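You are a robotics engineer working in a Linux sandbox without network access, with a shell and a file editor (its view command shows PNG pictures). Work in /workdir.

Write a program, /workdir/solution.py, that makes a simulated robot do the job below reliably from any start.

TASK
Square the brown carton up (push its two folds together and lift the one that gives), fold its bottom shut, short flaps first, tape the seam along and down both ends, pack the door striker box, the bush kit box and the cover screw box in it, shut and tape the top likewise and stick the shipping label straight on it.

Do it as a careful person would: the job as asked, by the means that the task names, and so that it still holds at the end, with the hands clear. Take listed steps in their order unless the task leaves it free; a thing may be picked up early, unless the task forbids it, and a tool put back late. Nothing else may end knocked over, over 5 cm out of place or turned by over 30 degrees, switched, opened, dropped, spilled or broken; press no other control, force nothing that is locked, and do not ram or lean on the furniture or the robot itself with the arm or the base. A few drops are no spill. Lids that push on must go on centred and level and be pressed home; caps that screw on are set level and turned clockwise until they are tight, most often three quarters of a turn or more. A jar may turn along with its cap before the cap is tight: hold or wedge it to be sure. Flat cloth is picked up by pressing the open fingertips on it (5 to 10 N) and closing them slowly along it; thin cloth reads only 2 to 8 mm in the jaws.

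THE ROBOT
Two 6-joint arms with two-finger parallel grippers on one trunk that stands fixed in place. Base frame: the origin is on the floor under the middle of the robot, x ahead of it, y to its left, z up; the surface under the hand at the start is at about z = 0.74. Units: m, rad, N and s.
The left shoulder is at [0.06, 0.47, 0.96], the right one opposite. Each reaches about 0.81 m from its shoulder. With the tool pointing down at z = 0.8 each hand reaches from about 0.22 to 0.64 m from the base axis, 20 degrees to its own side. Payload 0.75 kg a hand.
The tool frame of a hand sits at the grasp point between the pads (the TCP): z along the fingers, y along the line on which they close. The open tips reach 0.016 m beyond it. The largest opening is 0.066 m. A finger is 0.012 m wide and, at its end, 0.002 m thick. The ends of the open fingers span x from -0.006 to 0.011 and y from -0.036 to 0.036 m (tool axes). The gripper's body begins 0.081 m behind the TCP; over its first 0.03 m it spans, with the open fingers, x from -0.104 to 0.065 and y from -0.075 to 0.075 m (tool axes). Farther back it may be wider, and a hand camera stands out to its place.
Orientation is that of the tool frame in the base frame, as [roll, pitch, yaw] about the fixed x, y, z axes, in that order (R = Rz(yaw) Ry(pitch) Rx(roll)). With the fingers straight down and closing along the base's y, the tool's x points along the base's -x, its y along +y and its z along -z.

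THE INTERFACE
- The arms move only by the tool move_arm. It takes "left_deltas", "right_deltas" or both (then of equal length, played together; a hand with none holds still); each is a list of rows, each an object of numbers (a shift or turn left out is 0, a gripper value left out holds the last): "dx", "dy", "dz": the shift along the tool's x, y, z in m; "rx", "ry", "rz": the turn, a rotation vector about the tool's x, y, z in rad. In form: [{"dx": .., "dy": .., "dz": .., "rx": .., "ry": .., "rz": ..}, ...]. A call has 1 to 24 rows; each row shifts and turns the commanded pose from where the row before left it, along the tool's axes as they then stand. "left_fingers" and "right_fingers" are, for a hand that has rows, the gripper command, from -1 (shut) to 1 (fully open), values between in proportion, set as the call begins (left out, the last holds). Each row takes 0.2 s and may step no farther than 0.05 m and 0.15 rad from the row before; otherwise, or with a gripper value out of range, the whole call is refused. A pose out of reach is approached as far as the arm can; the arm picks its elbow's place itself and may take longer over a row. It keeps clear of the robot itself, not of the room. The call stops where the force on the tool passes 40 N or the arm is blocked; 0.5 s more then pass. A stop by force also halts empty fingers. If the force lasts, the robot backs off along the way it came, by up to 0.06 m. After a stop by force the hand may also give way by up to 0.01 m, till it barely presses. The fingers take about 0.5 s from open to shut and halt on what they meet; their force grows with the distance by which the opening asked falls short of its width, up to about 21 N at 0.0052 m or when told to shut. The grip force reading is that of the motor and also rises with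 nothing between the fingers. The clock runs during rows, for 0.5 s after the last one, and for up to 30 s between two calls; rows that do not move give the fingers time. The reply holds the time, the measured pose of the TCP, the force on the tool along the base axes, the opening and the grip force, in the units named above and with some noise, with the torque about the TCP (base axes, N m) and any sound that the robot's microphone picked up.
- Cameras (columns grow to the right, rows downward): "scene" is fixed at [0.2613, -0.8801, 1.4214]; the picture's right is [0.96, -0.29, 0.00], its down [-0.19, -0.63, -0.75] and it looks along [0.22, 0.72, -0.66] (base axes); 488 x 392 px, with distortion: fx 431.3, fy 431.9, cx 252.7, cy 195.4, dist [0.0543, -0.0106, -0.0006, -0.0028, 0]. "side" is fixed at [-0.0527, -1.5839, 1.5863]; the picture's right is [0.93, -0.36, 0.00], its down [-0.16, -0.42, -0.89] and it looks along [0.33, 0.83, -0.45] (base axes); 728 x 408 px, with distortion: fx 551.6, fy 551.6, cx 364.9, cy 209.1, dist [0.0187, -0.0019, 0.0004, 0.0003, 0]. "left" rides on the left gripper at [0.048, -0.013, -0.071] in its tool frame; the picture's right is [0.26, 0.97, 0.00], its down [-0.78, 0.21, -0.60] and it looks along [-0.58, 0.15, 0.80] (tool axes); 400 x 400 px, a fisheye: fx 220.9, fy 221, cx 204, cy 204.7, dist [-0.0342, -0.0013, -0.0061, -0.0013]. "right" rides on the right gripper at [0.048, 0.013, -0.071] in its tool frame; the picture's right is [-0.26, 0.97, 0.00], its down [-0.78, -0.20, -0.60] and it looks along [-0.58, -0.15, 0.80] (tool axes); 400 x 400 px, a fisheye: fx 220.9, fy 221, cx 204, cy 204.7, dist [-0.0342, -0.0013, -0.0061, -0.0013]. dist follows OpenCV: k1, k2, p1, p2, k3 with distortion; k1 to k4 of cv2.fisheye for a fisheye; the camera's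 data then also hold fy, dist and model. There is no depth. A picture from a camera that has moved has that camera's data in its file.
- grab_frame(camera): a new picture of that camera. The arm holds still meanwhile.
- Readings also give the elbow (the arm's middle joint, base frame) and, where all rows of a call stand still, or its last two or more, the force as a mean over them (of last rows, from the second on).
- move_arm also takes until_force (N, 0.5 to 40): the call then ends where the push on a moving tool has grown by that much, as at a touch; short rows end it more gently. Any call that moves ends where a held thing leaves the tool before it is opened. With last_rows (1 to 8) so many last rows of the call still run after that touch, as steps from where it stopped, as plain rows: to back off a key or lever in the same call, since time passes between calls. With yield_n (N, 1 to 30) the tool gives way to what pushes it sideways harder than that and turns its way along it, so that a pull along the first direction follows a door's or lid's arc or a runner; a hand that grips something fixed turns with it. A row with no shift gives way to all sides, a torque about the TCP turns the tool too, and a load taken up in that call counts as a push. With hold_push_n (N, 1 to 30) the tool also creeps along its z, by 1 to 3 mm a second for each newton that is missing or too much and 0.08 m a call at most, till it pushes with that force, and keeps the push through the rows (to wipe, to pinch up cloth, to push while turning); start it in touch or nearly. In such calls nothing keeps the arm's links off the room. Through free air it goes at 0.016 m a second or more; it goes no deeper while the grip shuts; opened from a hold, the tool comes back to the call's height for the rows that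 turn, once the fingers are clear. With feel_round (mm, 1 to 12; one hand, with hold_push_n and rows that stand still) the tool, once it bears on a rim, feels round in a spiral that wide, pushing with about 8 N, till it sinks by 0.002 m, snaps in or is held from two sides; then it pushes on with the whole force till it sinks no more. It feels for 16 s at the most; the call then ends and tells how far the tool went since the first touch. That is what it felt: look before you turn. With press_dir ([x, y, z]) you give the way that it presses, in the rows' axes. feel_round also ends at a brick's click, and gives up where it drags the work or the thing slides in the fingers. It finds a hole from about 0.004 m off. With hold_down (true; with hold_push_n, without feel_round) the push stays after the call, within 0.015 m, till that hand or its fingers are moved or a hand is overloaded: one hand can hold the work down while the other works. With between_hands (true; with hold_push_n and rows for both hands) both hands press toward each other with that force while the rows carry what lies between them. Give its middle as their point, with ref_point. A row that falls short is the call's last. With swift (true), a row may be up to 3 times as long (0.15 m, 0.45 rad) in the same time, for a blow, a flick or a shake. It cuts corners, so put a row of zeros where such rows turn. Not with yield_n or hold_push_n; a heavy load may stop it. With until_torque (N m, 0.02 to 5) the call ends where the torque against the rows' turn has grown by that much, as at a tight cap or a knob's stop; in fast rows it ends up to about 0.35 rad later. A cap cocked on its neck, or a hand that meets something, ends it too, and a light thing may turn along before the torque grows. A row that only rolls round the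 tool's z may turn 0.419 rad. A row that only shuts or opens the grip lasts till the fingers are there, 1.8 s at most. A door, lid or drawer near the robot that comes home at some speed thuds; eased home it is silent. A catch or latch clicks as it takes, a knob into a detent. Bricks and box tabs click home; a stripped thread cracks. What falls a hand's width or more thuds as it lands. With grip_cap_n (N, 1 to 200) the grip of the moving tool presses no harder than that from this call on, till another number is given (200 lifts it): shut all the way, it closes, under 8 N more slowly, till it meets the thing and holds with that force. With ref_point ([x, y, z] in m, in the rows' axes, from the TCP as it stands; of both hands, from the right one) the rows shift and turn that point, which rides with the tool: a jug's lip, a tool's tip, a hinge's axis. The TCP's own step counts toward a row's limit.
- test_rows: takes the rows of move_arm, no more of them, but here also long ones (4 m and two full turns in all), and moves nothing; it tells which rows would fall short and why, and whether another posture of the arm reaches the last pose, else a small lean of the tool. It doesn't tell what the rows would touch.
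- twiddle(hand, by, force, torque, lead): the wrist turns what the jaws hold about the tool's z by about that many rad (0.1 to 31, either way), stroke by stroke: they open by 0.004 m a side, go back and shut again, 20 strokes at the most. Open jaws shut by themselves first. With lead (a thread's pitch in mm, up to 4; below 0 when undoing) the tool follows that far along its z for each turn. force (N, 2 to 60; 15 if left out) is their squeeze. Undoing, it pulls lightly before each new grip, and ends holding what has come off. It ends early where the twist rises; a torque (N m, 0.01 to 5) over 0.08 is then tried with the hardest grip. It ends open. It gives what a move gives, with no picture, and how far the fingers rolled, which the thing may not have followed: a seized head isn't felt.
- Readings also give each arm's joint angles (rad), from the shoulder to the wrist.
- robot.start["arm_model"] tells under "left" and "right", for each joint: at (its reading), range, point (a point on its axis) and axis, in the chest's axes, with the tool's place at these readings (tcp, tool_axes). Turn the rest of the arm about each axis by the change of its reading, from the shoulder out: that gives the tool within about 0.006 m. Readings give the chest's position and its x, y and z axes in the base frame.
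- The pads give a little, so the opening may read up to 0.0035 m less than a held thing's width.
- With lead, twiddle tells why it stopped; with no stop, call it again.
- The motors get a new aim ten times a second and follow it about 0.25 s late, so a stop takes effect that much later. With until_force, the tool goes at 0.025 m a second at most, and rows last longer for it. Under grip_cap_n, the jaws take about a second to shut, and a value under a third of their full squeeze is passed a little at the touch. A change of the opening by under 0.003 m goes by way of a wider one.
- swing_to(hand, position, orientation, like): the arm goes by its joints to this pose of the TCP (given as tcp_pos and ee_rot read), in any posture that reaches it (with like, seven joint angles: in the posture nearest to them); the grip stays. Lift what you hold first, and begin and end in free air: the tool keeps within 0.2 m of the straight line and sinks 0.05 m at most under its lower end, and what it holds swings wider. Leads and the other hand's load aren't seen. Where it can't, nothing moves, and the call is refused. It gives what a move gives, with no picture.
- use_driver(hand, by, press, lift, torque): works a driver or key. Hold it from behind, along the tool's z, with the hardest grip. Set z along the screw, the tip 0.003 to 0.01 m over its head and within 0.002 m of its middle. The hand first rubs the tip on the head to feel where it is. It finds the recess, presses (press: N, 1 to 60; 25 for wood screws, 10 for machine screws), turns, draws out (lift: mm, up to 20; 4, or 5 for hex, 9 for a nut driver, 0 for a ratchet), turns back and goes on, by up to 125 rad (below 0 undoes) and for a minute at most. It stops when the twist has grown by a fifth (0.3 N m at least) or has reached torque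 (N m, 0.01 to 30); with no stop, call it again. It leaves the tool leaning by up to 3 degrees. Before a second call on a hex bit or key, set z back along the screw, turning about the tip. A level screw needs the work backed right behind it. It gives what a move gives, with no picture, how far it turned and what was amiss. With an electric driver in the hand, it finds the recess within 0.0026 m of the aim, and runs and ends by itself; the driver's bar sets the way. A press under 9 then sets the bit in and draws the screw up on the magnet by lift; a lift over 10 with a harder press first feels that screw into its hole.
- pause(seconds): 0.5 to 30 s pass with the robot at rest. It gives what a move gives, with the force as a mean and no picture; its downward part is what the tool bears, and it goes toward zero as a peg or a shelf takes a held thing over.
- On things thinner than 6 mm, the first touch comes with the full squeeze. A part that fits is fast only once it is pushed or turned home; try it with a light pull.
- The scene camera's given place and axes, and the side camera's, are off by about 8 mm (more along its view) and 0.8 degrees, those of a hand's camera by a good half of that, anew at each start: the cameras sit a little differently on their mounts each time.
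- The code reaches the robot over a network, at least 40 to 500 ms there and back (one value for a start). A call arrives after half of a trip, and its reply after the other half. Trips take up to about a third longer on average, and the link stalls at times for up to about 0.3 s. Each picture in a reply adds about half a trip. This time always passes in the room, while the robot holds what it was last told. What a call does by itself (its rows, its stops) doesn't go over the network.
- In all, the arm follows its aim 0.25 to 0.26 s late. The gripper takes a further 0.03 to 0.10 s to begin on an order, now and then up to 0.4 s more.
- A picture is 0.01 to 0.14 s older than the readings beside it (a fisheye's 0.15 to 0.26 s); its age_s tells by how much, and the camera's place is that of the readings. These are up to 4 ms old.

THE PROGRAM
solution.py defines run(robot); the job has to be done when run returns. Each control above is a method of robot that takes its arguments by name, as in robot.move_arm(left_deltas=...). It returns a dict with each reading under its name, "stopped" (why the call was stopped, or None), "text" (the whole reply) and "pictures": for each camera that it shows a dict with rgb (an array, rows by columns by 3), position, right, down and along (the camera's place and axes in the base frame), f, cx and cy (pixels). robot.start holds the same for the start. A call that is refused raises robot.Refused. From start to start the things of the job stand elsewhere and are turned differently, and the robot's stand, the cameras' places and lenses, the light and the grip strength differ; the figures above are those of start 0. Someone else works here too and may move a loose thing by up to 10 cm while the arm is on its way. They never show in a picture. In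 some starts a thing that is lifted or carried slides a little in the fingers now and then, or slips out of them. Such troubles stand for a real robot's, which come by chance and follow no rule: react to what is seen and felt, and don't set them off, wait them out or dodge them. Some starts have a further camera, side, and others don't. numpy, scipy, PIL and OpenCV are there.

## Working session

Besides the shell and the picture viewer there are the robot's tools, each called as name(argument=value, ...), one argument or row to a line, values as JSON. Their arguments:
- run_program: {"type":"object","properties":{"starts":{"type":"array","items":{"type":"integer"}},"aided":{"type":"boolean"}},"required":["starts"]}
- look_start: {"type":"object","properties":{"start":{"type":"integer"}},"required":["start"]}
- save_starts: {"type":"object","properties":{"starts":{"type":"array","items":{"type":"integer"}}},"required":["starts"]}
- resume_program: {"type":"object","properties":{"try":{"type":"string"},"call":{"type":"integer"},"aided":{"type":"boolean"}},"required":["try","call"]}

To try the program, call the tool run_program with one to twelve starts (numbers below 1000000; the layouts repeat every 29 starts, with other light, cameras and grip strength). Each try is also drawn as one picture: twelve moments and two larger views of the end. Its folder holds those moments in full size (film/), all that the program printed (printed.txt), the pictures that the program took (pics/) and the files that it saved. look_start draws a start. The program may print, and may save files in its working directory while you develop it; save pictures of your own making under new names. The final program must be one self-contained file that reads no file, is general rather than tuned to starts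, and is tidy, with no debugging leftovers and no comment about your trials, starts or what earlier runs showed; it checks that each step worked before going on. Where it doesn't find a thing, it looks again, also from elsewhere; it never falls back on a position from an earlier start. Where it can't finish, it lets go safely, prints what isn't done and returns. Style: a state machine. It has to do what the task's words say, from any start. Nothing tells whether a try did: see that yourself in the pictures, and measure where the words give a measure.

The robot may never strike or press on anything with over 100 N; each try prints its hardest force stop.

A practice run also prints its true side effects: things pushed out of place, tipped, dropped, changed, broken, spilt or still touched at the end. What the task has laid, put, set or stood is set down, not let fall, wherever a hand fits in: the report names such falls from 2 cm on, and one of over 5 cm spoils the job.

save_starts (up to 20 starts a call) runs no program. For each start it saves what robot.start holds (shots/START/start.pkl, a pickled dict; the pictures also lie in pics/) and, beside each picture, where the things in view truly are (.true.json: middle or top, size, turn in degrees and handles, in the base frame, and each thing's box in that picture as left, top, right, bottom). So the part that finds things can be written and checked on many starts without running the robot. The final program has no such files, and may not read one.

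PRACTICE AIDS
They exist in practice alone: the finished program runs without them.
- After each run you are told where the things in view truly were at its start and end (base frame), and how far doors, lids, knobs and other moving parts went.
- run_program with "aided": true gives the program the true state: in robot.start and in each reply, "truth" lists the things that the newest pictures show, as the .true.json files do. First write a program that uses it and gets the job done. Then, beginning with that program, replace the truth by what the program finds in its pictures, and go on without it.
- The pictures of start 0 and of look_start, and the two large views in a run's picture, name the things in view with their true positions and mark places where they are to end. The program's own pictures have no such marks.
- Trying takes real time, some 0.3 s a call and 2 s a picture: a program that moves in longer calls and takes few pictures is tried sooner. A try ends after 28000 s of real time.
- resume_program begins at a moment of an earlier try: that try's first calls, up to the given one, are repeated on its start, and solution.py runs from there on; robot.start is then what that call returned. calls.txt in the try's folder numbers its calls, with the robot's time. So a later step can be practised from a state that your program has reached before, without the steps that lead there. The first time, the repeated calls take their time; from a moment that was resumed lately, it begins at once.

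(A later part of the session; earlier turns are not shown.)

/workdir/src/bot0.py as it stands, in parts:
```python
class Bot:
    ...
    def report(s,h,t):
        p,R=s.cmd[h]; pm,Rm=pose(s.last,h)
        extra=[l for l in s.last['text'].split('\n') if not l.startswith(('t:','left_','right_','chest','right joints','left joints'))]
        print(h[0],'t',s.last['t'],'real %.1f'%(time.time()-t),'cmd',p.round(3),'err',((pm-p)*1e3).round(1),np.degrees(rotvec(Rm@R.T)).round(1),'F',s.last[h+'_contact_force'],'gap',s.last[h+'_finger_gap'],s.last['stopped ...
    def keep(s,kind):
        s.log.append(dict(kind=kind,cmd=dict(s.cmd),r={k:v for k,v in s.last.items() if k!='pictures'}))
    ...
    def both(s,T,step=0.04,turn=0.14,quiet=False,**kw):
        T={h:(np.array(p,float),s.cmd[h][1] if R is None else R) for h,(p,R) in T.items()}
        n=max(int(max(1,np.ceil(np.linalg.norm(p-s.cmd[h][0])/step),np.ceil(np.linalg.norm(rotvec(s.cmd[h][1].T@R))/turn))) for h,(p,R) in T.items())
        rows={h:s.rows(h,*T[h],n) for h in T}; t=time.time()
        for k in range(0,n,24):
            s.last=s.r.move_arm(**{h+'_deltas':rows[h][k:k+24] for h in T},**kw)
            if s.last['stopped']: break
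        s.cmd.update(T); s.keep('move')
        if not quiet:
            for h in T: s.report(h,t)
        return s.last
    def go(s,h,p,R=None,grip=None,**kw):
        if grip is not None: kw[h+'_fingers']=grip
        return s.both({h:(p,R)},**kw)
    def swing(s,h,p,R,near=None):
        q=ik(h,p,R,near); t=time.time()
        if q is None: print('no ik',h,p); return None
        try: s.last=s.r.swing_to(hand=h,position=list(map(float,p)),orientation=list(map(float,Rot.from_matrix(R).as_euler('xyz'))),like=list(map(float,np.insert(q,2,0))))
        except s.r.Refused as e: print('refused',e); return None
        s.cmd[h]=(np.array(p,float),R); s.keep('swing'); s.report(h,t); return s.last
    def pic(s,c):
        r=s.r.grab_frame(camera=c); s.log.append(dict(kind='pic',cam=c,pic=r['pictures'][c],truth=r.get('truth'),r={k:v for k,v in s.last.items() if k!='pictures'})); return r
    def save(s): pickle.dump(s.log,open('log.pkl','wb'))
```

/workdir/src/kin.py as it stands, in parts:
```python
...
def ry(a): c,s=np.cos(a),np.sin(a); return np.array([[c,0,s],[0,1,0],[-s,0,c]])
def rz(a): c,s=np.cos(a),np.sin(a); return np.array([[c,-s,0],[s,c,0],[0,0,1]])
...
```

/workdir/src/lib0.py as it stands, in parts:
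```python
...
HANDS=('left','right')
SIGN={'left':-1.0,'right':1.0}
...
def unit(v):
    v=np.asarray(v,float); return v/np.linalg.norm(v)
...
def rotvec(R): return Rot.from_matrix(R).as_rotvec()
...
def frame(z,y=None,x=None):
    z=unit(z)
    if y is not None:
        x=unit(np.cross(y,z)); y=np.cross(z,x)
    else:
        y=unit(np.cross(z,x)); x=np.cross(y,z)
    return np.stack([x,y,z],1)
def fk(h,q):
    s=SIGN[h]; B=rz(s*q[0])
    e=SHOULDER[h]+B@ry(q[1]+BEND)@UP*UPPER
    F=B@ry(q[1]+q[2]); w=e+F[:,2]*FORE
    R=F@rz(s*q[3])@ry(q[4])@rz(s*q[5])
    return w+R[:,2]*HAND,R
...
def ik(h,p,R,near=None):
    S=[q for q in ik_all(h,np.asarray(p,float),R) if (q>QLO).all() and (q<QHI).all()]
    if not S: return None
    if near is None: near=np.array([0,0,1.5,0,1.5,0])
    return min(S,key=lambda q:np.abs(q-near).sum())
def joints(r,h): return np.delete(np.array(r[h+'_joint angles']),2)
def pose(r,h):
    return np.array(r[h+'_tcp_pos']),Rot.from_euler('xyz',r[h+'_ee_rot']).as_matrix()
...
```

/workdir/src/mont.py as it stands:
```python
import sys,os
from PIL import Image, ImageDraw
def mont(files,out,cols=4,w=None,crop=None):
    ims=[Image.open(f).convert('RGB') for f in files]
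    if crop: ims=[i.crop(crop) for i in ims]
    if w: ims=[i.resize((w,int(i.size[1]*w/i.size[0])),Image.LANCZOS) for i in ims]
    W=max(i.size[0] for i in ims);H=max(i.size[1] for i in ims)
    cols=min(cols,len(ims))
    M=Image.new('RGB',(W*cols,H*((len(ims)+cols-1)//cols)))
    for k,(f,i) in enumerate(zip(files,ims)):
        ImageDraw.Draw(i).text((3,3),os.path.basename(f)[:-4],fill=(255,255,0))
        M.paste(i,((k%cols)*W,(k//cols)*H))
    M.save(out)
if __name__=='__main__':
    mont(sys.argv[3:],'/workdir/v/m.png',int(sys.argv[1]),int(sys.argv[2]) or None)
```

View /workdir/v/m.png

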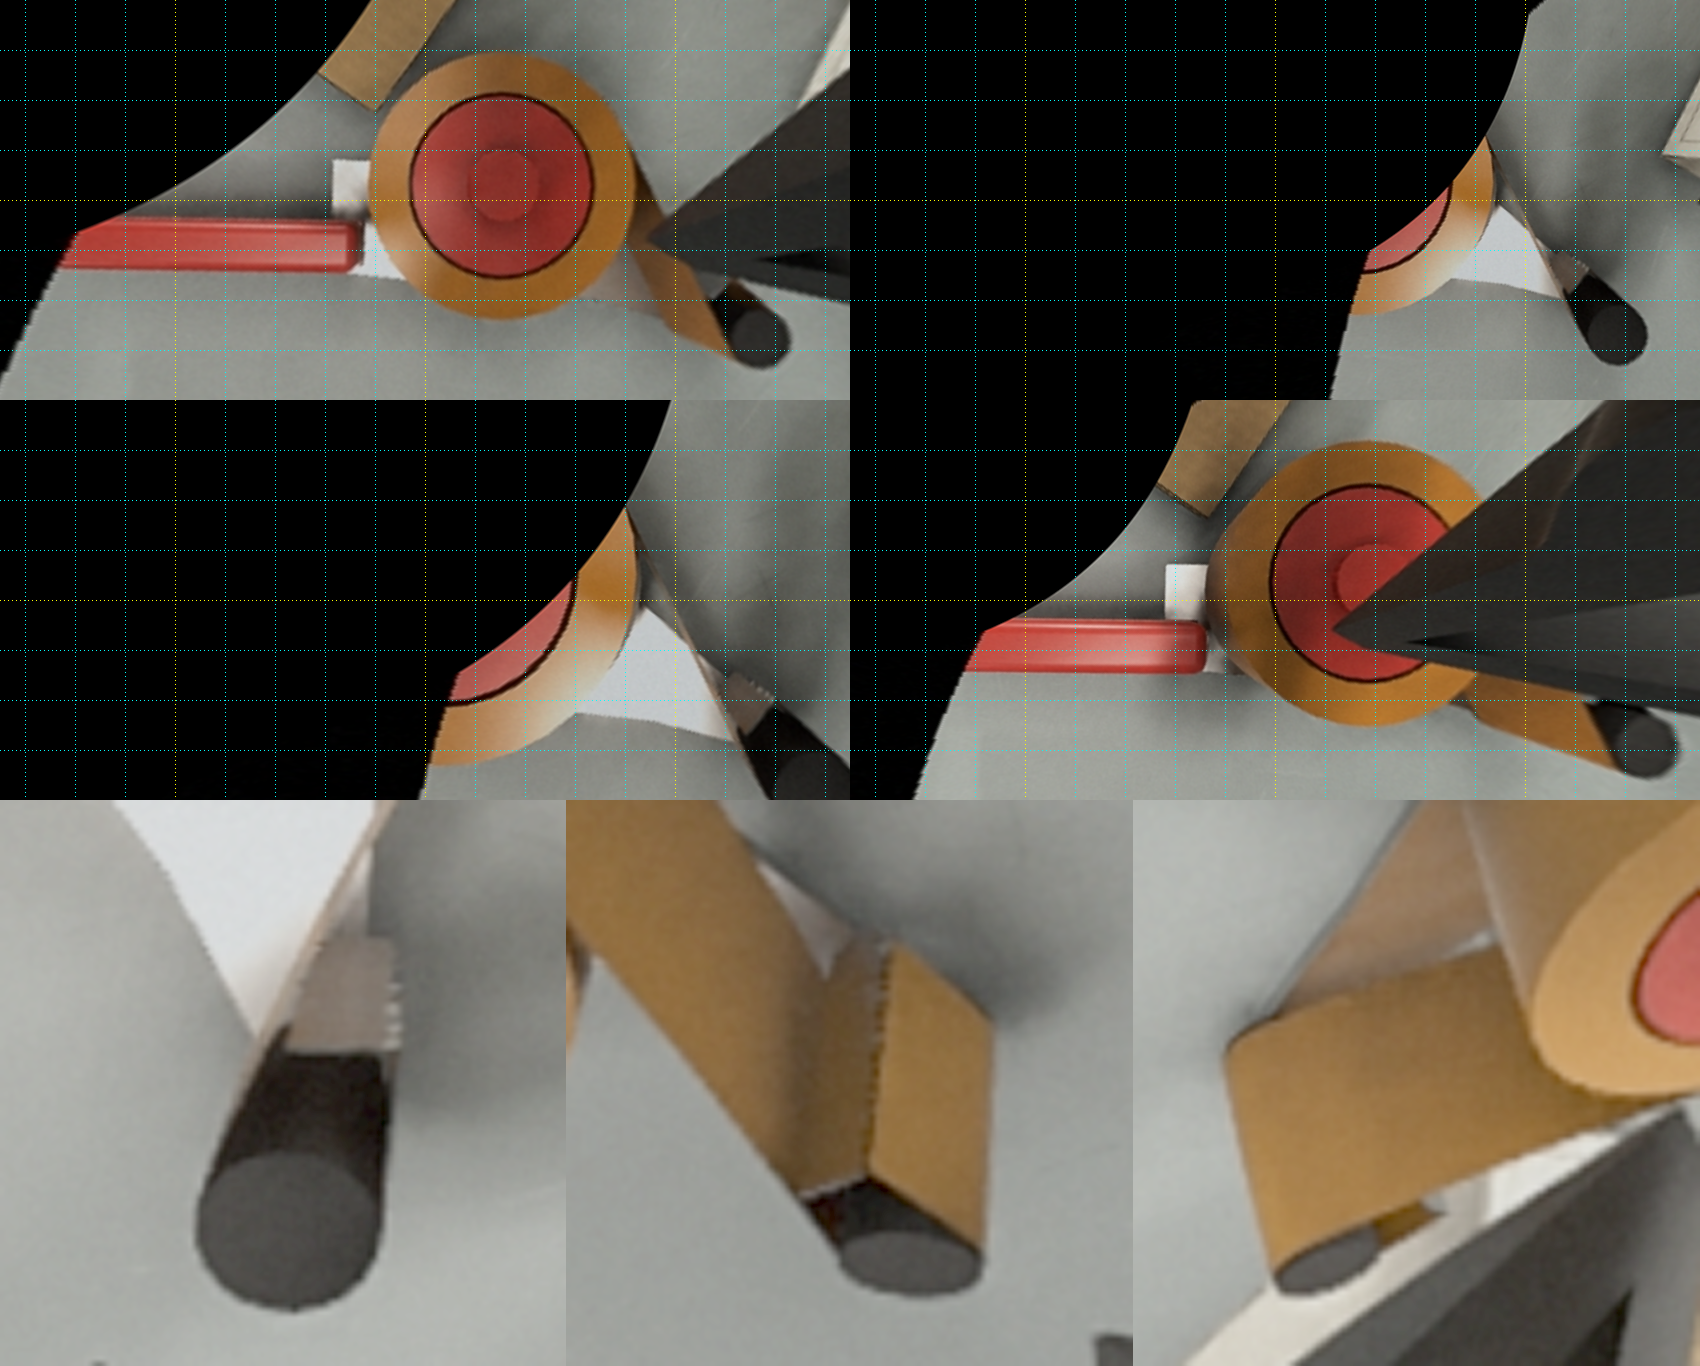

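```bash
cd /workdir; cat >> src/kin.py <<'E'
def jac(h,q):
    p,R=fk(h,q); J=np.zeros((6,6))
    for i in range(6):
        d=np.zeros(6); d[i]=1e-5; p2,R2=fk(h,q+d); J[:3,i]=(p2-p)/1e-5; J[3:,i]=rotvec(R2@R.T)/1e-5
    return J
E
cat src/kin.py src/cam0.py > src/lib0.py; python3 - <<'E'
import sys; sys.path.insert(0,'/workdir/src')
from lib0 import *
np.set_printoptions(linewidth=200,suppress=True)
L=[l for l in pickle.load(open('/workdir/runs/004_start27/log.pkl','rb')) if l['kind']=='move']
h='right'
for l in L:
    r=l['r']; q=joints(r,h); qc=ik(h,*l['cmd'][h],q); W=np.r_[r[h+'_contact_force'],r[h+'_moment']]
    print(q.round(2),((q-qc)*1e3).round(0),(jac(h,q).T@W).round(2))
E
python3 -c "import matplotlib; print(matplotlib.__version__)"; python3 -c "import scipy,cv2,numpy; print(scipy.__version__,cv2.__version__,numpy.__version__)"
```

```text
[-0.37  0.5   1.31 -0.    1.31 -0.02] [ 2. 10. 15. -3.  4.  4.] [0.47 0.34 1.54 0.24 1.1  0.11]
[-0.27  0.88  0.9   0.04  1.22 -0.1 ] [-2. 14. 11. -3.  9.  7.] [-0.15  0.7   2.26 -0.1   1.84  0.04]
[-0.42  0.49  1.64  0.04  0.94 -0.12] [ 5. 29.  3. -2. -1.  3.] [-0.03  0.22 -1.59  0.04 -1.12  0.05]
[ 0.1   0.74  1.3  -0.9   1.21  1.49] [ -4.   9.  16.  11.  -2. -13.] [-1.11  0.63  1.67  0.41  1.07 -0.01]
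[ 0.1   0.24  2.22 -1.25  0.88  1.91] [-2. 24. -2. 10.  5. -7.] [ 0.5   0.66 -0.66 -0.18 -0.62 -0.04]
[-0.39  0.35  1.54  0.06  1.11 -0.16] [ 6.  8. 15. -3.  5.  7.] [0.29 0.22 1.68 0.09 1.12 0.04]
[-0.72  0.93  1.02  0.67  1.84 -1.96] [ 6. 11. 15. -6. -4.  4.] [ 0.86  0.27  1.75 -0.37  1.49  0.09]
[-0.4   0.38  1.52  0.06  1.11 -0.17] [-5. 31.  1. -1.  3. -7.] [-0.12 -0.37 -1.76 -0.03 -1.14 -0.04]
[ 0.93 -0.06  1.76 -0.58  1.51  1.17] [-6. 21.  2.  7. -1. -9.] [ 0.06 -0.04 -1.25 -0.39 -0.88 -0.03]
[ 0.53  0.64  1.17 -0.32  1.82  2.04] [ 3.  6. 20.  1. -5. -7.] [-0.32  0.29  1.69  0.12  1.14 -0.09]
[ 0.91  0.12  1.73 -0.65  1.51  1.45] [-5. 23.  1.  9. -1.  3.] [ 0.61  0.15 -1.61 -0.22 -1.16  0.09]
[ 0.71 -0.13  1.95 -0.44  1.22  0.88] [ 6. 20.  3.  3.  2.  2.] [ 0.41 -0.41 -1.62 -0.2  -0.81  0.  ]
[ 0.37  0.53  1.05 -0.22  1.87  1.5 ] [ 4. 10. 17. -2. -1. -4.] [-0.14  0.76  1.85  0.16  1.13 -0.05]
[ 0.29  0.35  1.53 -0.06  1.28  0.2 ] [ 4. 30.  3.  3. -1.  5.] [ 0.31  0.05 -1.8   0.11 -1.33  0.07]
[ 0.43  0.    1.96 -0.16  0.94  0.28] [ -8.  20.   3.   9.   1. -13.] [-0.17 -0.06 -1.35 -0.19 -0.76 -0.04]
[-0.    0.39  1.31  0.35  1.6  -1.14] [ 4.  9. 16. -3. -4.  7.] [ 0.63  0.29  1.81 -0.1   1.21  0.07]
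[ 0.86  0.25  1.79 -0.59  1.39  1.57] [-6. 24.  3.  6. -1. -6.] [ 0.35  0.39 -1.53 -0.33 -1.26 -0.05]
[-0.01  0.38  1.6   0.4   1.38 -1.37] [ 4.  9. 14. -8.  1.  5.] [ 0.21  0.56  1.67 -0.3   0.86  0.07]
[ 0.05  0.12  1.67  0.23  1.3  -0.6 ] [ -6.  23.   2.  -1.  -0. -11.] [-0.39 -0.08 -1.78 -0.09 -1.16 -0.1 ]
[ 0.62 -0.2   1.88 -0.26  1.24  0.47] [ -6.  19.   1.   7.   3. -11.] [-0.02 -0.22 -1.37 -0.21 -0.73 -0.06]
[ 0.47  0.05  1.58 -0.12  1.39  0.27] [ 4.  7. 18.  4.  1.  2.] [0.04 0.73 2.05 0.15 1.03 0.05]
[ 0.36  0.05  1.68 -0.12  1.23  0.23] [ 4. 25. -1.  4.  8.  2.] [ 0.34 -0.21 -1.83  0.1  -1.14  0.07]
1.16.1 4.12.0 2.3.5Traceback (most recent call last):
  File "<string>", line 1, in <module>
    import matplotlib; print(matplotlib.__version__)
    ^^^^^^^^^^^^^^^^^
ModuleNotFoundError: No module named 'matplotlib'
```

```bash
cd /workdir; cat >> src/bot0.py <<'E'
def tr(r,tag=''):
    T=r.get('truth') or []; o=[]
    for t in sorted(T,key=lambda t:t['name']):
        n=t['name']
        if 'now' in t: o.append(''.join(w[0] for w in n.split()[2:])+'=%g'%t['now'])
        elif n in('brown carton','red tape gun'): o.append(f"{n.split()[-1]} {t['centre']} yaw {t['yaw']} tilt {t['tilt']}")
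    print('   T',tag,' '.join(o))
def hd(yaw,pitch):
    y,p=np.radians([yaw,pitch]); return np.array([np.cos(y)*np.cos(p),np.sin(y)*np.cos(p),-np.sin(p)])
def ori(yaw,pitch,roll=0):
    return rz(np.radians(yaw))@ry(np.radians(90+pitch))@rz(np.radians(roll))
E
cat > mk.sh <<'E'
#!/bin/bash
cd /workdir; cat src/kin.py src/cam0.py src/bot0.py - > solution.py
E
chmod +x mk.sh; ./mk.sh <<'E'
def run(robot):
    b=Bot(robot); L,Rh='left','right'
    RL=ori(-90,50); RR=ori(90,50)
    tip=np.array([0.006,0,0.016])
    def at(p,R): return np.array(p)-R@tip
    b.swing(L,at([0.44,0.005,0.85],RL),RL); b.swing(Rh,at([0.44,-0.41,0.85],RR),RR)
    b.both({L:(at([0.44,0.005,0.77],RL),RL),Rh:(at([0.44,-0.41,0.77],RR),RR)})
    for z in [0.76,0.755,0.75,0.745,0.74,0.735,0.73,0.725,0.73,0.735,0.74,0.745,0.75]:
        b.both({L:(at([0.44,0.005,z],RL),RL),Rh:(at([0.44,-0.41,z],RR),RR)})
    tr(b.pic('scene')); b.pic(L); b.pic(Rh)
    for d in [0.01,0.02,0.025,0.03,0.035]:
        tr(b.both({L:(at([0.44,0.005-d,0.75],RL),RL),Rh:(at([0.44,-0.41+d,0.75],RR),RR)}))
    for a in [5,10,20,30,45,60,75,90]:
        rad=0.14-0.02*a/90
        tr(b.go(Rh,at([0.44,-0.235-rad*np.cos(np.radians(a)),0.75+rad*np.sin(np.radians(a))],RR),step=0.01))
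        if a in(20,60,90): b.pic('side'); tr(b.pic('scene'))
    p=b.cmd[Rh][0]
    tr(b.go(Rh,p+[0,-0.12,0],step=0.01)); tr(b.pic('scene'))
    tr(robot.pause(seconds=5))
    b.save()
E
```

```text
(no output)
```

run_program(
  starts=[6],
  aided=true,
)

```text
start 6: the program ran to its end; ended at 42 s after 41 calls; force stops 1, the hardest at 40 N; side effects: none; picture: runs/005_start6/film.png
truly, at the start (base frame, m): brown carton middle [0.44, -0.125, 0.742], turned -90.0 degrees; door striker box middle [0.448, 0.115, 0.761], turned -111.0 degrees; brown carton inside top [0.395, -0.125, 0.818], turned -90.0 degrees; bush kit box middle [0.497, 0.229, 0.758], turned 11.0 degrees; cover screw box middle [0.334, 0.223, 0.755], turned -104.0 degrees; shipping label middle [0.588, 0.13, 0.815], turned -90.0 degrees; brown carton left bottom flap middle [0.355, -0.09, 0.748], turned to 0.0 degrees (shut 90.0, open 0.0); brown carton front bottom flap middle [0.351, -0.125, 0.742], turned to 0.0 degrees (shut 90.0, open 0.0); brown carton left wall middle [0.44, -0.09, 0.748], turned to 2.0 degrees (shut 90.0, open 0.0); brown carton back bottom flap middle [0.351, -0.275, 0.751], turned to 0.0 degrees (shut 90.0, open 0.0); brown carton back wall middle [0.44, -0.275, 0.751], turned to 178.0 degrees (shut 90.0, open 0.0); brown carton left top flap middle [0.525, -0.09, 0.748], turned to 0.0 degrees (shut 90.0, open 0.0); brown carton right bottom flap middle [0.355, -0.31, 0.744], turned to -0.0 degrees (shut 90.0, open 0.0); brown carton front top flap middle [0.529, -0.125, 0.742], turned to 0.0 degrees (shut 90.0, open 0.0); brown carton right wall middle [0.44, -0.31, 0.744], turned to 2.0 degrees (shut 90.0, open 0.0); brown carton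 back top flap middle [0.529, -0.275, 0.751], turned to 0.0 degrees (shut 90.0, open 0.0)
truly, at the end (base frame, m): brown carton middle [0.44, -0.125, 0.742], turned -90.0 degrees; door striker box middle [0.454, 0.108, 0.761], turned -110.0 degrees; brown carton inside top [0.395, -0.125, 0.818], turned -90.0 degrees; bush kit box middle [0.497, 0.229, 0.758], turned 11.0 degrees; cover screw box middle [0.334, 0.223, 0.755], turned -104.0 degrees; shipping label middle [0.588, 0.13, 0.815], turned -90.0 degrees; brown carton left wall middle [0.44, -0.09, 0.748], turned to 2.0 degrees (shut 90.0, open 0.0); brown carton left bottom flap middle [0.355, -0.09, 0.748], turned to 0.0 degrees (shut 90.0, open 0.0); brown carton left top flap middle [0.525, -0.09, 0.748], turned to 0.0 degrees (shut 90.0, open 0.0); brown carton front bottom flap middle [0.351, -0.125, 0.742], turned to 0.0 degrees (shut 90.0, open 0.0); brown carton front top flap middle [0.529, -0.125, 0.742], turned to 0.0 degrees (shut 90.0, open 0.0); brown carton right wall middle [0.44, -0.31, 0.744], turned to 2.0 degrees (shut 90.0, open 0.0); brown carton back wall middle [0.44, -0.275, 0.751], turned to 178.0 degrees (shut 90.0, open 0.0); brown carton right bottom flap middle [0.355, -0.31, 0.744], turned to -0.0 degrees (shut 90.0, open 0.0); brown carton right top flap middle [0.525, -0.31, 0.744], turned to -0.0 degrees (shut 90.0, open 0.0); brown carton back bottom flap middle [0.351, -0.275, 0.751], turned to 0.0 degrees (shut 90.0, open 0.0)
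truly, parts that move: brown carton left bottom flap turns from 90 (shut) to 0 (open) degrees: 0 at the start, 0 to 0 on the way, 0 at the end; brown carton front bottom flap turns from 90 (shut) to 0 (open) degrees: 0 at the start, 0 to 0 on the way, 0 at the end; brown carton left wall turns from 90 (shut) to 0 (open) degrees: 2 at the start, 2 to 2 on the way, 2 at the end; brown carton back bottom flap turns from 90 (shut) to 0 (open) degrees: 0 at the start, 0 to 0 on the way, 0 at the end; brown carton back wall turns from 90 (shut) to 0 (open) degrees: 178 at the start, 178 to 178 on the way, 178 at the end; brown carton left top flap turns from 90 (shut) to 0 (open) degrees: 0 at the start, 0 to 0 on the way, 0 at the end; brown carton right bottom flap turns from 90 (shut) to 0 (open) degrees: -0 at the start, -0 to -0 on the way, -0 at the end; brown carton front top flap turns from 90 (shut) to 0 (open) degrees: 0 at the start, 0 to 0 on the way, 0 at the end
 0 btf=0 bw=178 fbf=0 ftf=0 lbf=0 ltf=0 lw=2 rbf=-0 rtf=-0 rw=2
r t 25.1 real 0.9 cmd [ 0.44  -0.368  0.812] err [ 6.8 -2.8 20.5] [ 0.5 -3.7  0.9] F [3.6, 0.4, -2.8] gap 0.066  ['stops so far: 1, the hardest at 40 N']
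   T  carton [0.44, -0.125, 0.742] yaw -90.0 tilt 0 btf=0 bw=178 fbf=0 ftf=0 lbf=0 ltf=0 lw=2 rbf=-0 rtf=-0 rw=2
   T  carton [0.44, -0.125, 0.742] yaw -90.0 tilt 0 btf=0 bw=178 fbf=0 ftf=0 lbf=0 ltf=0 lw=2 rbf=-0 rtf=-0 rw=2
r t 26.6 real 1.0 cmd [ 0.44  -0.356  0.833] err [ 4.7 -2.4 18.9] [ 0.4 -3.5  1.2] F [3.9, -0.9, -3.4] gap 0.066  ['stops so far: 1, the hardest at 40 N']
   T  carton [0.44, -0.125, 0.742] yaw -90.0 tilt 0 bbf=0 bw=178 fbf=0 ftf=0 lbf=0 ltf=0 lw=2 rbf=-0 rtf=-0 rw=2
r t 28.0 real 0.9 cmd [ 0.44  -0.333  0.858] err [ 0.5 -1.7 19.3] [ 0.4 -3.3  1.1] F [1.7, -0.6, -3.5] gap 0.066  ['stops so far: 1, the hardest at 40 N']
   T  carton [0.44, -0.125, 0.742] yaw -90.0 tilt 0 bbf=0 bw=178 fbf=0 ftf=0 lbf=0 ltf=0 lw=2 rbf=-0 rtf=-0 rw=2
r t 29.4 real 1.0 cmd [ 0.44  -0.304  0.876] err [-2.8 -3.3 18.7] [ 0.1 -2.8  1.1] F [-0.2, -0.2, -2.3] gap 0.066  ['stops so far: 1, the hardest at 40 N']
   T  carton [0.44, -0.125, 0.742] yaw -90.0 tilt 0 bbf=0 btf=0 bw=178 fbf=0 ftf=0 lbf=0 ltf=0 lw=2 rbf=-0 rw=2
   T  carton [0.44, -0.125, 0.742] yaw -90.0 tilt 0 bbf=0 btf=0 bw=178 fbf=0 ftf=0 lbf=0 ltf=0 lw=2 rbf=-0 rw=2
r t 31.1 real 1.5 cmd [ 0.44  -0.273  0.885] err [-4.  -4.5 16.3] [-0.3 -2.9  1.4] F [-0.2, -0.1, -2.8] gap 0.066  ['stops so far: 1, the hardest at 40 N']
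   T  carton [0.44, -0.125, 0.742] yaw -90.0 tilt 0 bbf=0 btf=0 bw=178 fbf=0 ftf=0 lbf=0 ltf=0 lw=2 rbf=-0 rw=2
r t 32.6 real 1.0 cmd [ 0.44  -0.241  0.886] err [-5.5 -4.8 20.6] [-0.3 -3.6  1.3] F [-3.1, -1.7, 0.3] gap 0.066  ['stops so far: 1, the hardest at 40 N']
   T  carton [0.44, -0.125, 0.742] yaw -90.0 tilt 0 bbf=0 btf=0 bw=178 fbf=0 ftf=0 lbf=0 ltf=0 lw=2 rbf=-0 rw=2
   T  carton [0.44, -0.125, 0.742] yaw -90.0 tilt 0 bbf=0 btf=0 bw=178 fbf=0 ftf=0 lbf=0 ltf=0 lw=2 rbf=-0 rw=2
r t 35.9 real 2.3 cmd [ 0.44  -0.361  0.886] err [-0.8  0.1 20.4] [ 0.4 -3.   0.8] F [2.1, 1.2, -1.3] gap 0.066  ['stops so far: 1, the hardest at 40 N']
   T  carton [0.44, -0.125, 0.742] yaw -90.0 tilt 0 bbf=0 bw=178 fbf=0 ftf=0 lbf=0 ltf=0 lw=2 rbf=-0 rtf=-0 rw=2
   T  carton [0.44, -0.125, 0.742] yaw -90.0 tilt 0 bbf=0 bw=178 fbf=0 ftf=0 lbf=0 ltf=0 lw=2 rbf=-0 rtf=-0 rw=2
   T  carton [0.44, -0.125, 0.742] yaw -90.0 tilt 0 bbf=0 bw=178 fbf=0 ftf=0 lbf=0 ltf=0 lw=2 rbf=-0 rtf=-0 rw=2
```

```bash
cd /workdir/runs/005_start6; grep -v "^   T" printed.txt | head -32 | cut -c1-520; cd pics;  python3 /workdir/src/mont.py 3 600 $(ls *.png | sed -n 5,7p)
```

```text
l t 2.4 real 2.2 cmd [0.44  0.011 0.866] err [ -6.4   3.7 -11.2] [ 1.2  1.3 -0.2] F [-5.6, 4.4, 0.9] gap 0.066  
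r t 5.5 real 2.5 cmd [ 0.44  -0.416  0.866] err [-1.8  0.9 -2.9] [-0.3  0.9  0.2] F [-0.1, -0.1, 2.5] gap 0.066  
l t 6.5 real 1.1 cmd [0.44  0.011 0.786] err [-4.   1.8 -4.9] [ 0.6  0.6 -0.4] F [1.4, -1.3, 1.7] gap 0.066  
r t 6.5 real 1.1 cmd [ 0.44  -0.416  0.786] err [-2.3 -1.4  0.7] [-0.3  0.7  0.3] F [-0.7, -0.1, 1.9] gap 0.066  
l t 7.3 real 0.7 cmd [0.44  0.011 0.776] err [-5.   2.8 -6.9] [ 0.7  0.8 -0.3] F [-1.0, 1.0, 2.0] gap 0.066  
r t 7.3 real 0.7 cmd [ 0.44  -0.416  0.776] err [-2.   1.6  1.2] [-0.   0.3  0.6] F [-2.3, 1.6, 6.0] gap 0.0658  
l t 8.1 real 0.9 cmd [0.44  0.011 0.771] err [-5.9  3.  -7.3] [ 0.8  0.9 -0.4] F [-2.7, 1.5, 3.0] gap 0.066  
r t 8.1 real 0.9 cmd [ 0.44  -0.416  0.771] err [-1.3  1.7  3.6] [-0.   0.   0.6] F [-5.1, -0.1, 10.9] gap 0.0655  
l t 8.9 real 1.0 cmd [0.44  0.011 0.766] err [-4.8  2.2 -1.4] [ 0.3  0.8 -0.1] F [-3.4, 3.2, 8.2] gap 0.066  
r t 8.9 real 1.0 cmd [ 0.44  -0.416  0.766] err [0.7 1.8 8. ] [ 0.2 -0.9  0.6] F [-7.0, -0.5, 18.8] gap 0.065  
l t 9.7 real 0.8 cmd [0.44  0.011 0.761] err [-3.8  1.6  3.8] [ 0.   0.6 -0.1] F [-5.2, 6.0, 13.9] gap 0.066  
r t 9.7 real 0.8 cmd [ 0.44  -0.416  0.761] err [ 1.8  1.6 12.2] [ 0.3 -1.6  0.9] F [-9.7, 0.5, 25.1] gap 0.065  
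l t 10.5 real 1.1 cmd [0.44  0.011 0.756] err [-2.  -0.1  9.7] [-0.5  0.5  0.1] F [-8.2, 8.8, 20.5] gap 0.066  
r t 10.5 real 1.1 cmd [ 0.44  -0.416  0.756] err [ 4.3  1.6 16.3] [ 0.3 -2.3  0.9] F [-10.3, -0.2, 29.2] gap 0.065  
l t 11.3 real 1.0 cmd [0.44  0.011 0.751] err [ 0.2 -2.7 15.3] [-0.9  0.2  0.3] F [-9.8, 10.5, 24.0] gap 0.066  
r t 11.3 real 1.0 cmd [ 0.44  -0.416  0.751] err [ 7.3  1.4 20.7] [ 0.4 -3.   0.9] F [-12.7, 0.0, 34.4] gap 0.0647  
l t 12.5 real 1.4 cmd [0.44  0.011 0.746] err [ 2.  -4.5 21.3] [-1.3 -0.2  0.3] F [0.1, 0.1, 3.5] gap 0.066 stopped in row 1 (right hand): the force on the tool passed its limit at 40 N (the readings are from after the stop); the commanded pose is now the measured one ['stops so far: 1, the hardest at 40 N', 'stopped in row 1 (right hand): the force on the tool passed its limit at 40 N (the readings are from after the stop); the commanded pose is now the measured one']
r t 12.5 real 1.4 cmd [ 0.44  -0.416  0.746] err [12.   1.1 25.5] [ 0.7 -3.9  1.2] F [-0.3, -0.5, 2.9] gap 0.0658 stopped in row 1 (right hand): the force on the tool passed its limit at 40 N (the readings are from after the stop); the commanded pose is now the measured one ['stops so far: 1, the hardest at 40 N', 'stopped in row 1 (right hand): the force on the tool passed its limit at 40 N (the readings are from after the stop); the commanded pose is now the measured one']
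l t 13.3 real 1.0 cmd [0.44  0.011 0.741] err [ 2.6 -4.9 26.7] [-1.4 -0.6  0.2] F [-1.1, 0.6, 3.2] gap 0.066  ['stops so far: 1, the hardest at 40 N']
r t 13.3 real 1.0 cmd [ 0.44  -0.416  0.741] err [12.5  1.  30.3] [ 0.6 -4.3  1.2] F [-2.9, -0.3, 6.8] gap 0.0658  ['stops so far: 1, the hardest at 40 N']
l t 14.1 real 0.8 cmd [0.44  0.011 0.746] err [ 2.7 -4.9 21.7] [-1.5 -0.6  0.2] F [2.1, -0.9, 2.1] gap 0.066  ['stops so far: 1, the hardest at 40 N']
r t 14.1 real 0.8 cmd [ 0.44  -0.416  0.746] err [12.4  1.  25.3] [ 0.7 -4.3  1.2] F [0.0, -0.6, 2.5] gap 0.066  ['stops so far: 1, the hardest at 40 N']
l t 14.9 real 0.8 cmd [0.44  0.011 0.751] err [ 2.2 -4.  16. ] [-1.1 -0.4  0.2] F [3.9, -4.0, -2.2] gap 0.066  ['stops so far: 1, the hardest at 40 N']
r t 14.9 real 0.8 cmd [ 0.44  -0.416  0.751] err [11.5  1.  21.6] [ 0.7 -4.   1.1] F [4.2, -0.7, -1.4] gap 0.066  ['stops so far: 1, the hardest at 40 N']
l t 15.7 real 0.9 cmd [0.44  0.011 0.756] err [ 0.6 -3.  11.6] [-0.8  0.  -0. ] F [4.7, -4.3, -3.7] gap 0.066  ['stops so far: 1, the hardest at 40 N']
r t 15.7 real 0.9 cmd [ 0.44  -0.416  0.756] err [10.   1.1 21.2] [ 0.6 -3.7  1.1] F [3.4, -0.5, -3.6] gap 0.066  ['stops so far: 1, the hardest at 40 N']
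l t 16.6 real 1.0 cmd [0.44  0.011 0.761] err [ 0.7 -2.9 11.1] [-0.8  0.  -0. ] F [5.0, -5.7, -4.2] gap 0.066  ['stops so far: 1, the hardest at 40 N']
r t 16.6 real 1.0 cmd [ 0.44  -0.416  0.761] err [ 9.6  1.2 20.4] [ 0.6 -3.6  1.1] F [3.6, -0.8, -1.9] gap 0.066  ['stops so far: 1, the hardest at 40 N']
l t 17.4 real 1.0 cmd [0.44  0.011 0.766] err [ 0.2 -2.3 11.4] [-0.8  0.   0. ] F [4.7, -4.9, -3.6] gap 0.066  ['stops so far: 1, the hardest at 40 N']
r t 17.4 real 1.0 cmd [ 0.44  -0.416  0.766] err [ 9.7  1.2 19.8] [ 0.6 -3.6  1.2] F [2.1, 0.3, -3.4] gap 0.066  ['stops so far: 1, the hardest at 40 N']
l t 18.6 real 0.7 cmd [0.44  0.001 0.766] err [ 2.1  1.  18.2] [-0.8 -0.1  0.4] F [-3.8, 4.6, 0.3] gap 0.066  ['stops so far: 1, the hardest at 40 N']
r t 18.6 real 0.7 cmd [ 0.44  -0.406  0.766] err [ 8.8 -0.8 21.4] [ 0.6 -3.5  1.4] F [4.4, -1.4, -3.6] gap 0.066  ['stops so far: 1, the hardest at 40 N']
```

View /workdir/v/m.png

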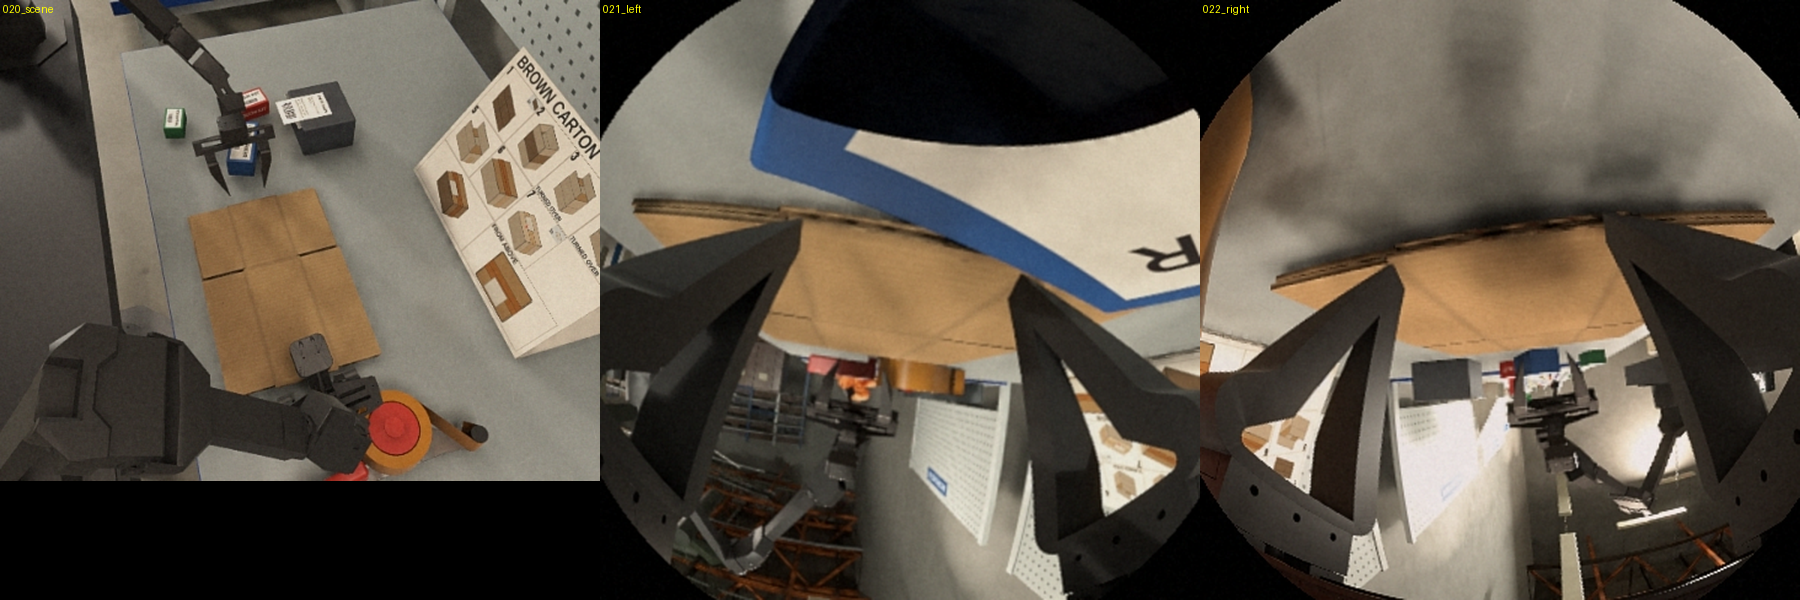

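```bash
cd /workdir; python3 - <<'E'
s=open('src/bot0.py').read()
s=s.replace("""        s.cmd.update(T); s.keep('move')
        if not quiet:
            for h in T: s.report(h,t)
""","""        s.cmd.update(T); s.keep('move')
        if not quiet or s.last['stopped']:
            for h in T: s.report(h,t)
        if 'now the measured' in s.last['text']:
            for h in T: s.cmd[h]=pose(s.last,h)
""").replace("'right joints','left joints'","'right joints','left joints','stops so far'")
open('src/bot0.py','w').write(s)
E
./mk.sh <<'E'
def run(robot):
    b=Bot(robot); b.report=lambda *a:None
    T={t['name']:t for t in robot.start['truth']}
    t=T['brown carton inside']; Rc=rz(np.radians(t['yaw'])); c=np.array(t['top'])*[1,1,0]+Rc@[0.075,0.045,0.75]
    rng=np.random.default_rng(1)
    park={'left':[0.3,0.45,1.05],'right':[0.3,-0.5,1.05]}
    for h in HANDS: b.swing(h,np.array(park[h]),ori(0,90))
    b.pic('scene'); b.pic('side')
    for h in HANDS:
        n=0; s=SIGN[h]; P=[]
        while len(P)<22:
            eye=c+[rng.uniform(-.2,.08),rng.uniform(-.3,.3),rng.uniform(.17,.36)]
            d=unit(c-eye); look=unit([-0.22,-0.06*s,0.97])
            R=frame(d,x=rng.normal(size=3))@frame(look,x=[1,0,0]).T
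            p=eye-R@[0.048,0.013*s,-0.071]; q=ik(h,p,R)
            if q is None or q[2]<0.5 or abs(q[3])>1.8 or abs(q[5])>2.5 or (p+R@[-0.104,0,-0.1])[2]<0.88 or p[2]<0.86: continue
            P.append((q[5],p,R))
        for _,p,R in sorted(P,key=lambda a:a[0]):
            if b.swing(h,p,R): b.go(h,p,R); b.pic(h)
        b.swing(h,np.array(park[h]),ori(0,90))
    b.save()
E
```

```text
(no output)
```

run_program(
  starts=[6,13,18],
  aided=true,
)

```text
start 6: the program ran to its end; ended at 134 s after 138 calls; force stops 0; side effects: none; picture: runs/006_start6/film.png
truly, at the start (base frame, m): brown carton middle [0.44, -0.125, 0.742], turned -90.0 degrees; door striker box middle [0.448, 0.115, 0.761], turned -111.0 degrees; brown carton inside top [0.395, -0.125, 0.818], turned -90.0 degrees; bush kit box middle [0.497, 0.229, 0.758], turned 11.0 degrees; cover screw box middle [0.334, 0.223, 0.755], turned -104.0 degrees; shipping label middle [0.588, 0.13, 0.815], turned -90.0 degrees; brown carton left bottom flap middle [0.355, -0.09, 0.748], turned to 0.0 degrees (shut 90.0, open 0.0); brown carton front bottom flap middle [0.351, -0.125, 0.742], turned to 0.0 degrees (shut 90.0, open 0.0); brown carton left wall middle [0.44, -0.09, 0.748], turned to 2.0 degrees (shut 90.0, open 0.0); brown carton back bottom flap middle [0.351, -0.275, 0.751], turned to 0.0 degrees (shut 90.0, open 0.0); brown carton back wall middle [0.44, -0.275, 0.751], turned to 178.0 degrees (shut 90.0, open 0.0); brown carton left top flap middle [0.525, -0.09, 0.748], turned to 0.0 degrees (shut 90.0, open 0.0); brown carton right bottom flap middle [0.355, -0.31, 0.744], turned to -0.0 degrees (shut 90.0, open 0.0); brown carton front top flap middle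 [0.529, -0.125, 0.742], turned to 0.0 degrees (shut 90.0, open 0.0); brown carton right wall middle [0.44, -0.31, 0.744], turned to 2.0 degrees (shut 90.0, open 0.0); brown carton back top flap middle [0.529, -0.275, 0.751], turned to 0.0 degrees (shut 90.0, open 0.0)
truly, at the end (base frame, m): door striker box middle [0.448, 0.115, 0.761], turned -111.0 degrees; brown carton inside top [0.395, -0.125, 0.818], turned -90.0 degrees; bush kit box middle [0.497, 0.229, 0.758], turned 11.0 degrees; cover screw box middle [0.334, 0.223, 0.755], turned -104.0 degrees; shipping label middle [0.588, 0.13, 0.815], turned -90.0 degrees; red tape gun middle [0.484, -0.516, 0.769], turned 10.0 degrees; brown carton right bottom flap middle [0.355, -0.31, 0.744], turned to -0.0 degrees (shut 90.0, open 0.0); brown carton back bottom flap middle [0.351, -0.275, 0.751], turned to 0.0 degrees (shut 90.0, open 0.0); brown carton right wall middle [0.44, -0.31, 0.744], turned to 2.0 degrees (shut 90.0, open 0.0); brown carton back wall middle [0.44, -0.275, 0.751], turned to 178.0 degrees (shut 90.0, open 0.0); brown carton right top flap middle [0.525, -0.31, 0.744], turned to -0.0 degrees (shut 90.0, open 0.0); brown carton back top flap middle [0.529, -0.275, 0.751], turned to 0.0 degrees (shut 90.0, open 0.0)
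truly, parts that move: brown carton left bottom flap turns from 90 (shut) to 0 (open) degrees: 0 at the start, 0 to 0 on the way, 0 at the end; brown carton front bottom flap turns from 90 (shut) to 0 (open) degrees: 0 at the start, 0 to 0 on the way, 0 at the end; brown carton left wall turns from 90 (shut) to 0 (open) degrees: 2 at the start, 2 to 2 on the way, 2 at the end; brown carton back bottom flap turns from 90 (shut) to 0 (open) degrees: 0 at the start, 0 to 0 on the way, 0 at the end; brown carton back wall turns from 90 (shut) to 0 (open) degrees: 178 at the start, 178 to 178 on the way, 178 at the end; brown carton left top flap turns from 90 (shut) to 0 (open) degrees: 0 at the start, 0 to 0 on the way, 0 at the end; brown carton right bottom flap turns from 90 (shut) to 0 (open) degrees: -0 at the start, -0 to -0 on the way, -0 at the end; brown carton front top flap turns from 90 (shut) to 0 (open) degrees: 0 at the start, 0 to 0 on the way, 0 at the end

start 13: the program ran to its end; ended at 135 s after 138 calls; force stops 0; side effects: none; picture: runs/006_start13/film.png
truly, at the start (base frame, m): brown carton middle [0.44, -0.125, 0.742], turned -90.0 degrees; door striker box middle [0.323, 0.072, 0.761], turned -169.0 degrees; brown carton inside top [0.395, -0.125, 0.818], turned -90.0 degrees; bush kit box middle [0.507, 0.082, 0.758], turned -10.0 degrees; cover screw box middle [0.472, 0.201, 0.755], turned -42.0 degrees; shipping label middle [0.588, 0.13, 0.815], turned -90.0 degrees; brown carton left bottom flap middle [0.355, -0.09, 0.748], turned to 0.0 degrees (shut 90.0, open 0.0); brown carton front bottom flap middle [0.351, -0.125, 0.742], turned to 0.0 degrees (shut 90.0, open 0.0); brown carton left wall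 middle [0.44, -0.09, 0.748], turned to 2.0 degrees (shut 90.0, open 0.0); brown carton back bottom flap middle [0.351, -0.275, 0.751], turned to 0.0 degrees (shut 90.0, open 0.0); brown carton back wall middle [0.44, -0.275, 0.751], turned to 178.0 degrees (shut 90.0, open 0.0); brown carton right bottom flap middle [0.355, -0.31, 0.744], turned to -0.0 degrees (shut 90.0, open 0.0); brown carton left top flap middle [0.525, -0.09, 0.748], turned to 0.0 degrees (shut 90.0, open 0.0); brown carton right wall middle [0.44, -0.31, 0.744], turned to 2.0 degrees (shut 90.0, open 0.0); brown carton front top flap middle [0.529, -0.125, 0.742], turned to 0.0 degrees (shut 90.0, open 0.0); brown carton back top flap middle [0.529, -0.275, 0.751], turned to 0.0 degrees (shut 90.0, open 0.0)
truly, at the end (base frame, m): brown carton middle [0.44, -0.125, 0.742], turned -90.0 degrees; door striker box middle [0.323, 0.072, 0.761], turned -169.0 degrees; brown carton inside top [0.395, -0.125, 0.818], turned -90.0 degrees; bush kit box middle [0.507, 0.082, 0.758], turned -10.0 degrees; cover screw box middle [0.472, 0.201, 0.755], turned -42.0 degrees; shipping label middle [0.588, 0.13, 0.815], turned -90.0 degrees; red tape gun middle [0.484, -0.516, 0.769], turned 10.0 degrees; brown carton right bottom flap middle [0.355, -0.31, 0.744], turned to -0.0 degrees (shut 90.0, open 0.0); brown carton back bottom flap middle [0.351, -0.275, 0.751], turned to 0.0 degrees (shut 90.0, open 0.0); brown carton right wall middle [0.44, -0.31, 0.744], turned to 2.0 degrees (shut 90.0, open 0.0); brown carton back wall middle [0.44, -0.275, 0.751], turned to 178.0 degrees (shut 90.0, open 0.0); brown carton right top flap middle [0.525, -0.31, 0.744], turned to -0.0 degrees (shut 90.0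, open 0.0); brown carton back top flap middle [0.529, -0.275, 0.751], turned to 0.0 degrees (shut 90.0, open 0.0)
truly, parts that move: brown carton left bottom flap turns from 90 (shut) to 0 (open) degrees: 0 at the start, 0 to 0 on the way, 0 at the end; brown carton front bottom flap turns from 90 (shut) to 0 (open) degrees: 0 at the start, 0 to 0 on the way, 0 at the end; brown carton left wall turns from 90 (shut) to 0 (open) degrees: 2 at the start, 2 to 2 on the way, 2 at the end; brown carton back bottom flap turns from 90 (shut) to 0 (open) degrees: 0 at the start, 0 to 0 on the way, 0 at the end; brown carton back wall turns from 90 (shut) to 0 (open) degrees: 178 at the start, 178 to 178 on the way, 178 at the end; brown carton right bottom flap turns from 90 (shut) to 0 (open) degrees: -0 at the start, -0 to -0 on the way, -0 at the end; brown carton left top flap turns from 90 (shut) to 0 (open) degrees: 0 at the start, 0 to 0 on the way, 0 at the end; brown carton right wall turns from 90 (shut) to 0 (open) degrees: 2 at the start, 2 to 2 on the way, 2 at the end

start 18: the program ran to its end; ended at 195 s after 138 calls; force stops 0; side effects: none; picture: runs/006_start18/film.png
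truly, at the start (base frame, m): brown carton middle [0.393, -0.068, 0.742], turned -86.0 degrees; door striker box middle [0.352, 0.178, 0.761], turned -72.0 degrees; brown carton inside top [0.348, -0.072, 0.818], turned -86.0 degrees; bush kit box middle [0.536, 0.183, 0.758], turned 117.0 degrees; cover screw box middle [0.32, 0.33, 0.755], turned -131.0 degrees; shipping label middle [0.656, 0.194, 0.815], turned -73.0 degrees; brown carton front bottom flap middle [0.304, -0.075, 0.742], turned to 0.0 degrees (shut 90.0, open 0.0); brown carton left bottom flap middle [0.305, -0.04, 0.748], turned to 0.0 degrees (shut 90.0, open 0.0); brown carton left wall middle [0.39, -0.033, 0.748], turned to 2.0 degrees (shut 90.0, open 0.0); brown carton back bottom flap middle [0.315, -0.224, 0.751], turned to 0.0 degrees (shut 90.0, open 0.0); brown carton back wall middle [0.404, -0.218, 0.751], turned to 178.0 degrees (shut 90.0, open 0.0); brown carton right bottom flap middle [0.321, -0.259, 0.744], turned to -0.0 degrees (shut 90.0, open 0.0); brown carton right wall middle [0.406, -0.253, 0.744], turned to 2.0 degrees (shut 90.0, open 0.0); brown carton left top flap middle [0.475, -0.027, 0.748], turned to 0.0 degrees (shut 90.0, open 0.0); brown carton front top flap middle [0.481, -0.062, 0.742], turned to 0.0 degrees (shut 90.0, open 0.0); brown carton back top flap middle [0.492, -0.211, 0.751], turned to 0.0 degrees (shut 90.0, open 0.0)
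truly, at the end (base frame, m): brown carton middle [0.393, -0.068, 0.742], turned -86.0 degrees; door striker box middle [0.352, 0.178, 0.761], turned -72.0 degrees; brown carton inside top [0.348, -0.072, 0.818], turned -86.0 degrees; bush kit box middle [0.536, 0.183, 0.758], turned 117.0 degrees; cover screw box middle [0.32, 0.33, 0.755], turned -131.0 degrees; shipping label middle [0.656, 0.194, 0.815], turned -73.0 degrees; red tape gun middle [0.484, -0.416, 0.769], turned 10.0 degrees; brown carton right bottom flap middle [0.321, -0.259, 0.744], turned to -0.0 degrees (shut 90.0, open 0.0); brown carton back bottom flap middle [0.315, -0.224, 0.751], turned to 0.0 degrees (shut 90.0, open 0.0); brown carton back wall middle [0.404, -0.218, 0.751], turned to 178.0 degrees (shut 90.0, open 0.0)
truly, parts that move: brown carton front bottom flap turns from 90 (shut) to 0 (open) degrees: 0 at the start, 0 to 0 on the way, 0 at the end; brown carton left bottom flap turns from 90 (shut) to 0 (open) degrees: 0 at the start, 0 to 0 on the way, 0 at the end; brown carton left wall turns from 90 (shut) to 0 (open) degrees: 2 at the start, 2 to 2 on the way, 2 at the end; brown carton back bottom flap turns from 90 (shut) to 0 (open) degrees: 0 at the start, 0 to 0 on the way, 0 at the end; brown carton back wall turns from 90 (shut) to 0 (open) degrees: 178 at the start, 178 to 178 on the way, 178 at the end; brown carton right bottom flap turns from 90 (shut) to 0 (open) degrees: -0 at the start, -0 to -0 on the way, -0 at the end; brown carton right wall turns from 90 (shut) to 0 (open) degrees: 2 at the start, 2 to 2 on the way, 2 at the end; brown carton left top flap turns from 90 (shut) to 0 (open) degrees: 0 at the start, 0 to 0 on the way, 0 at the end
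```

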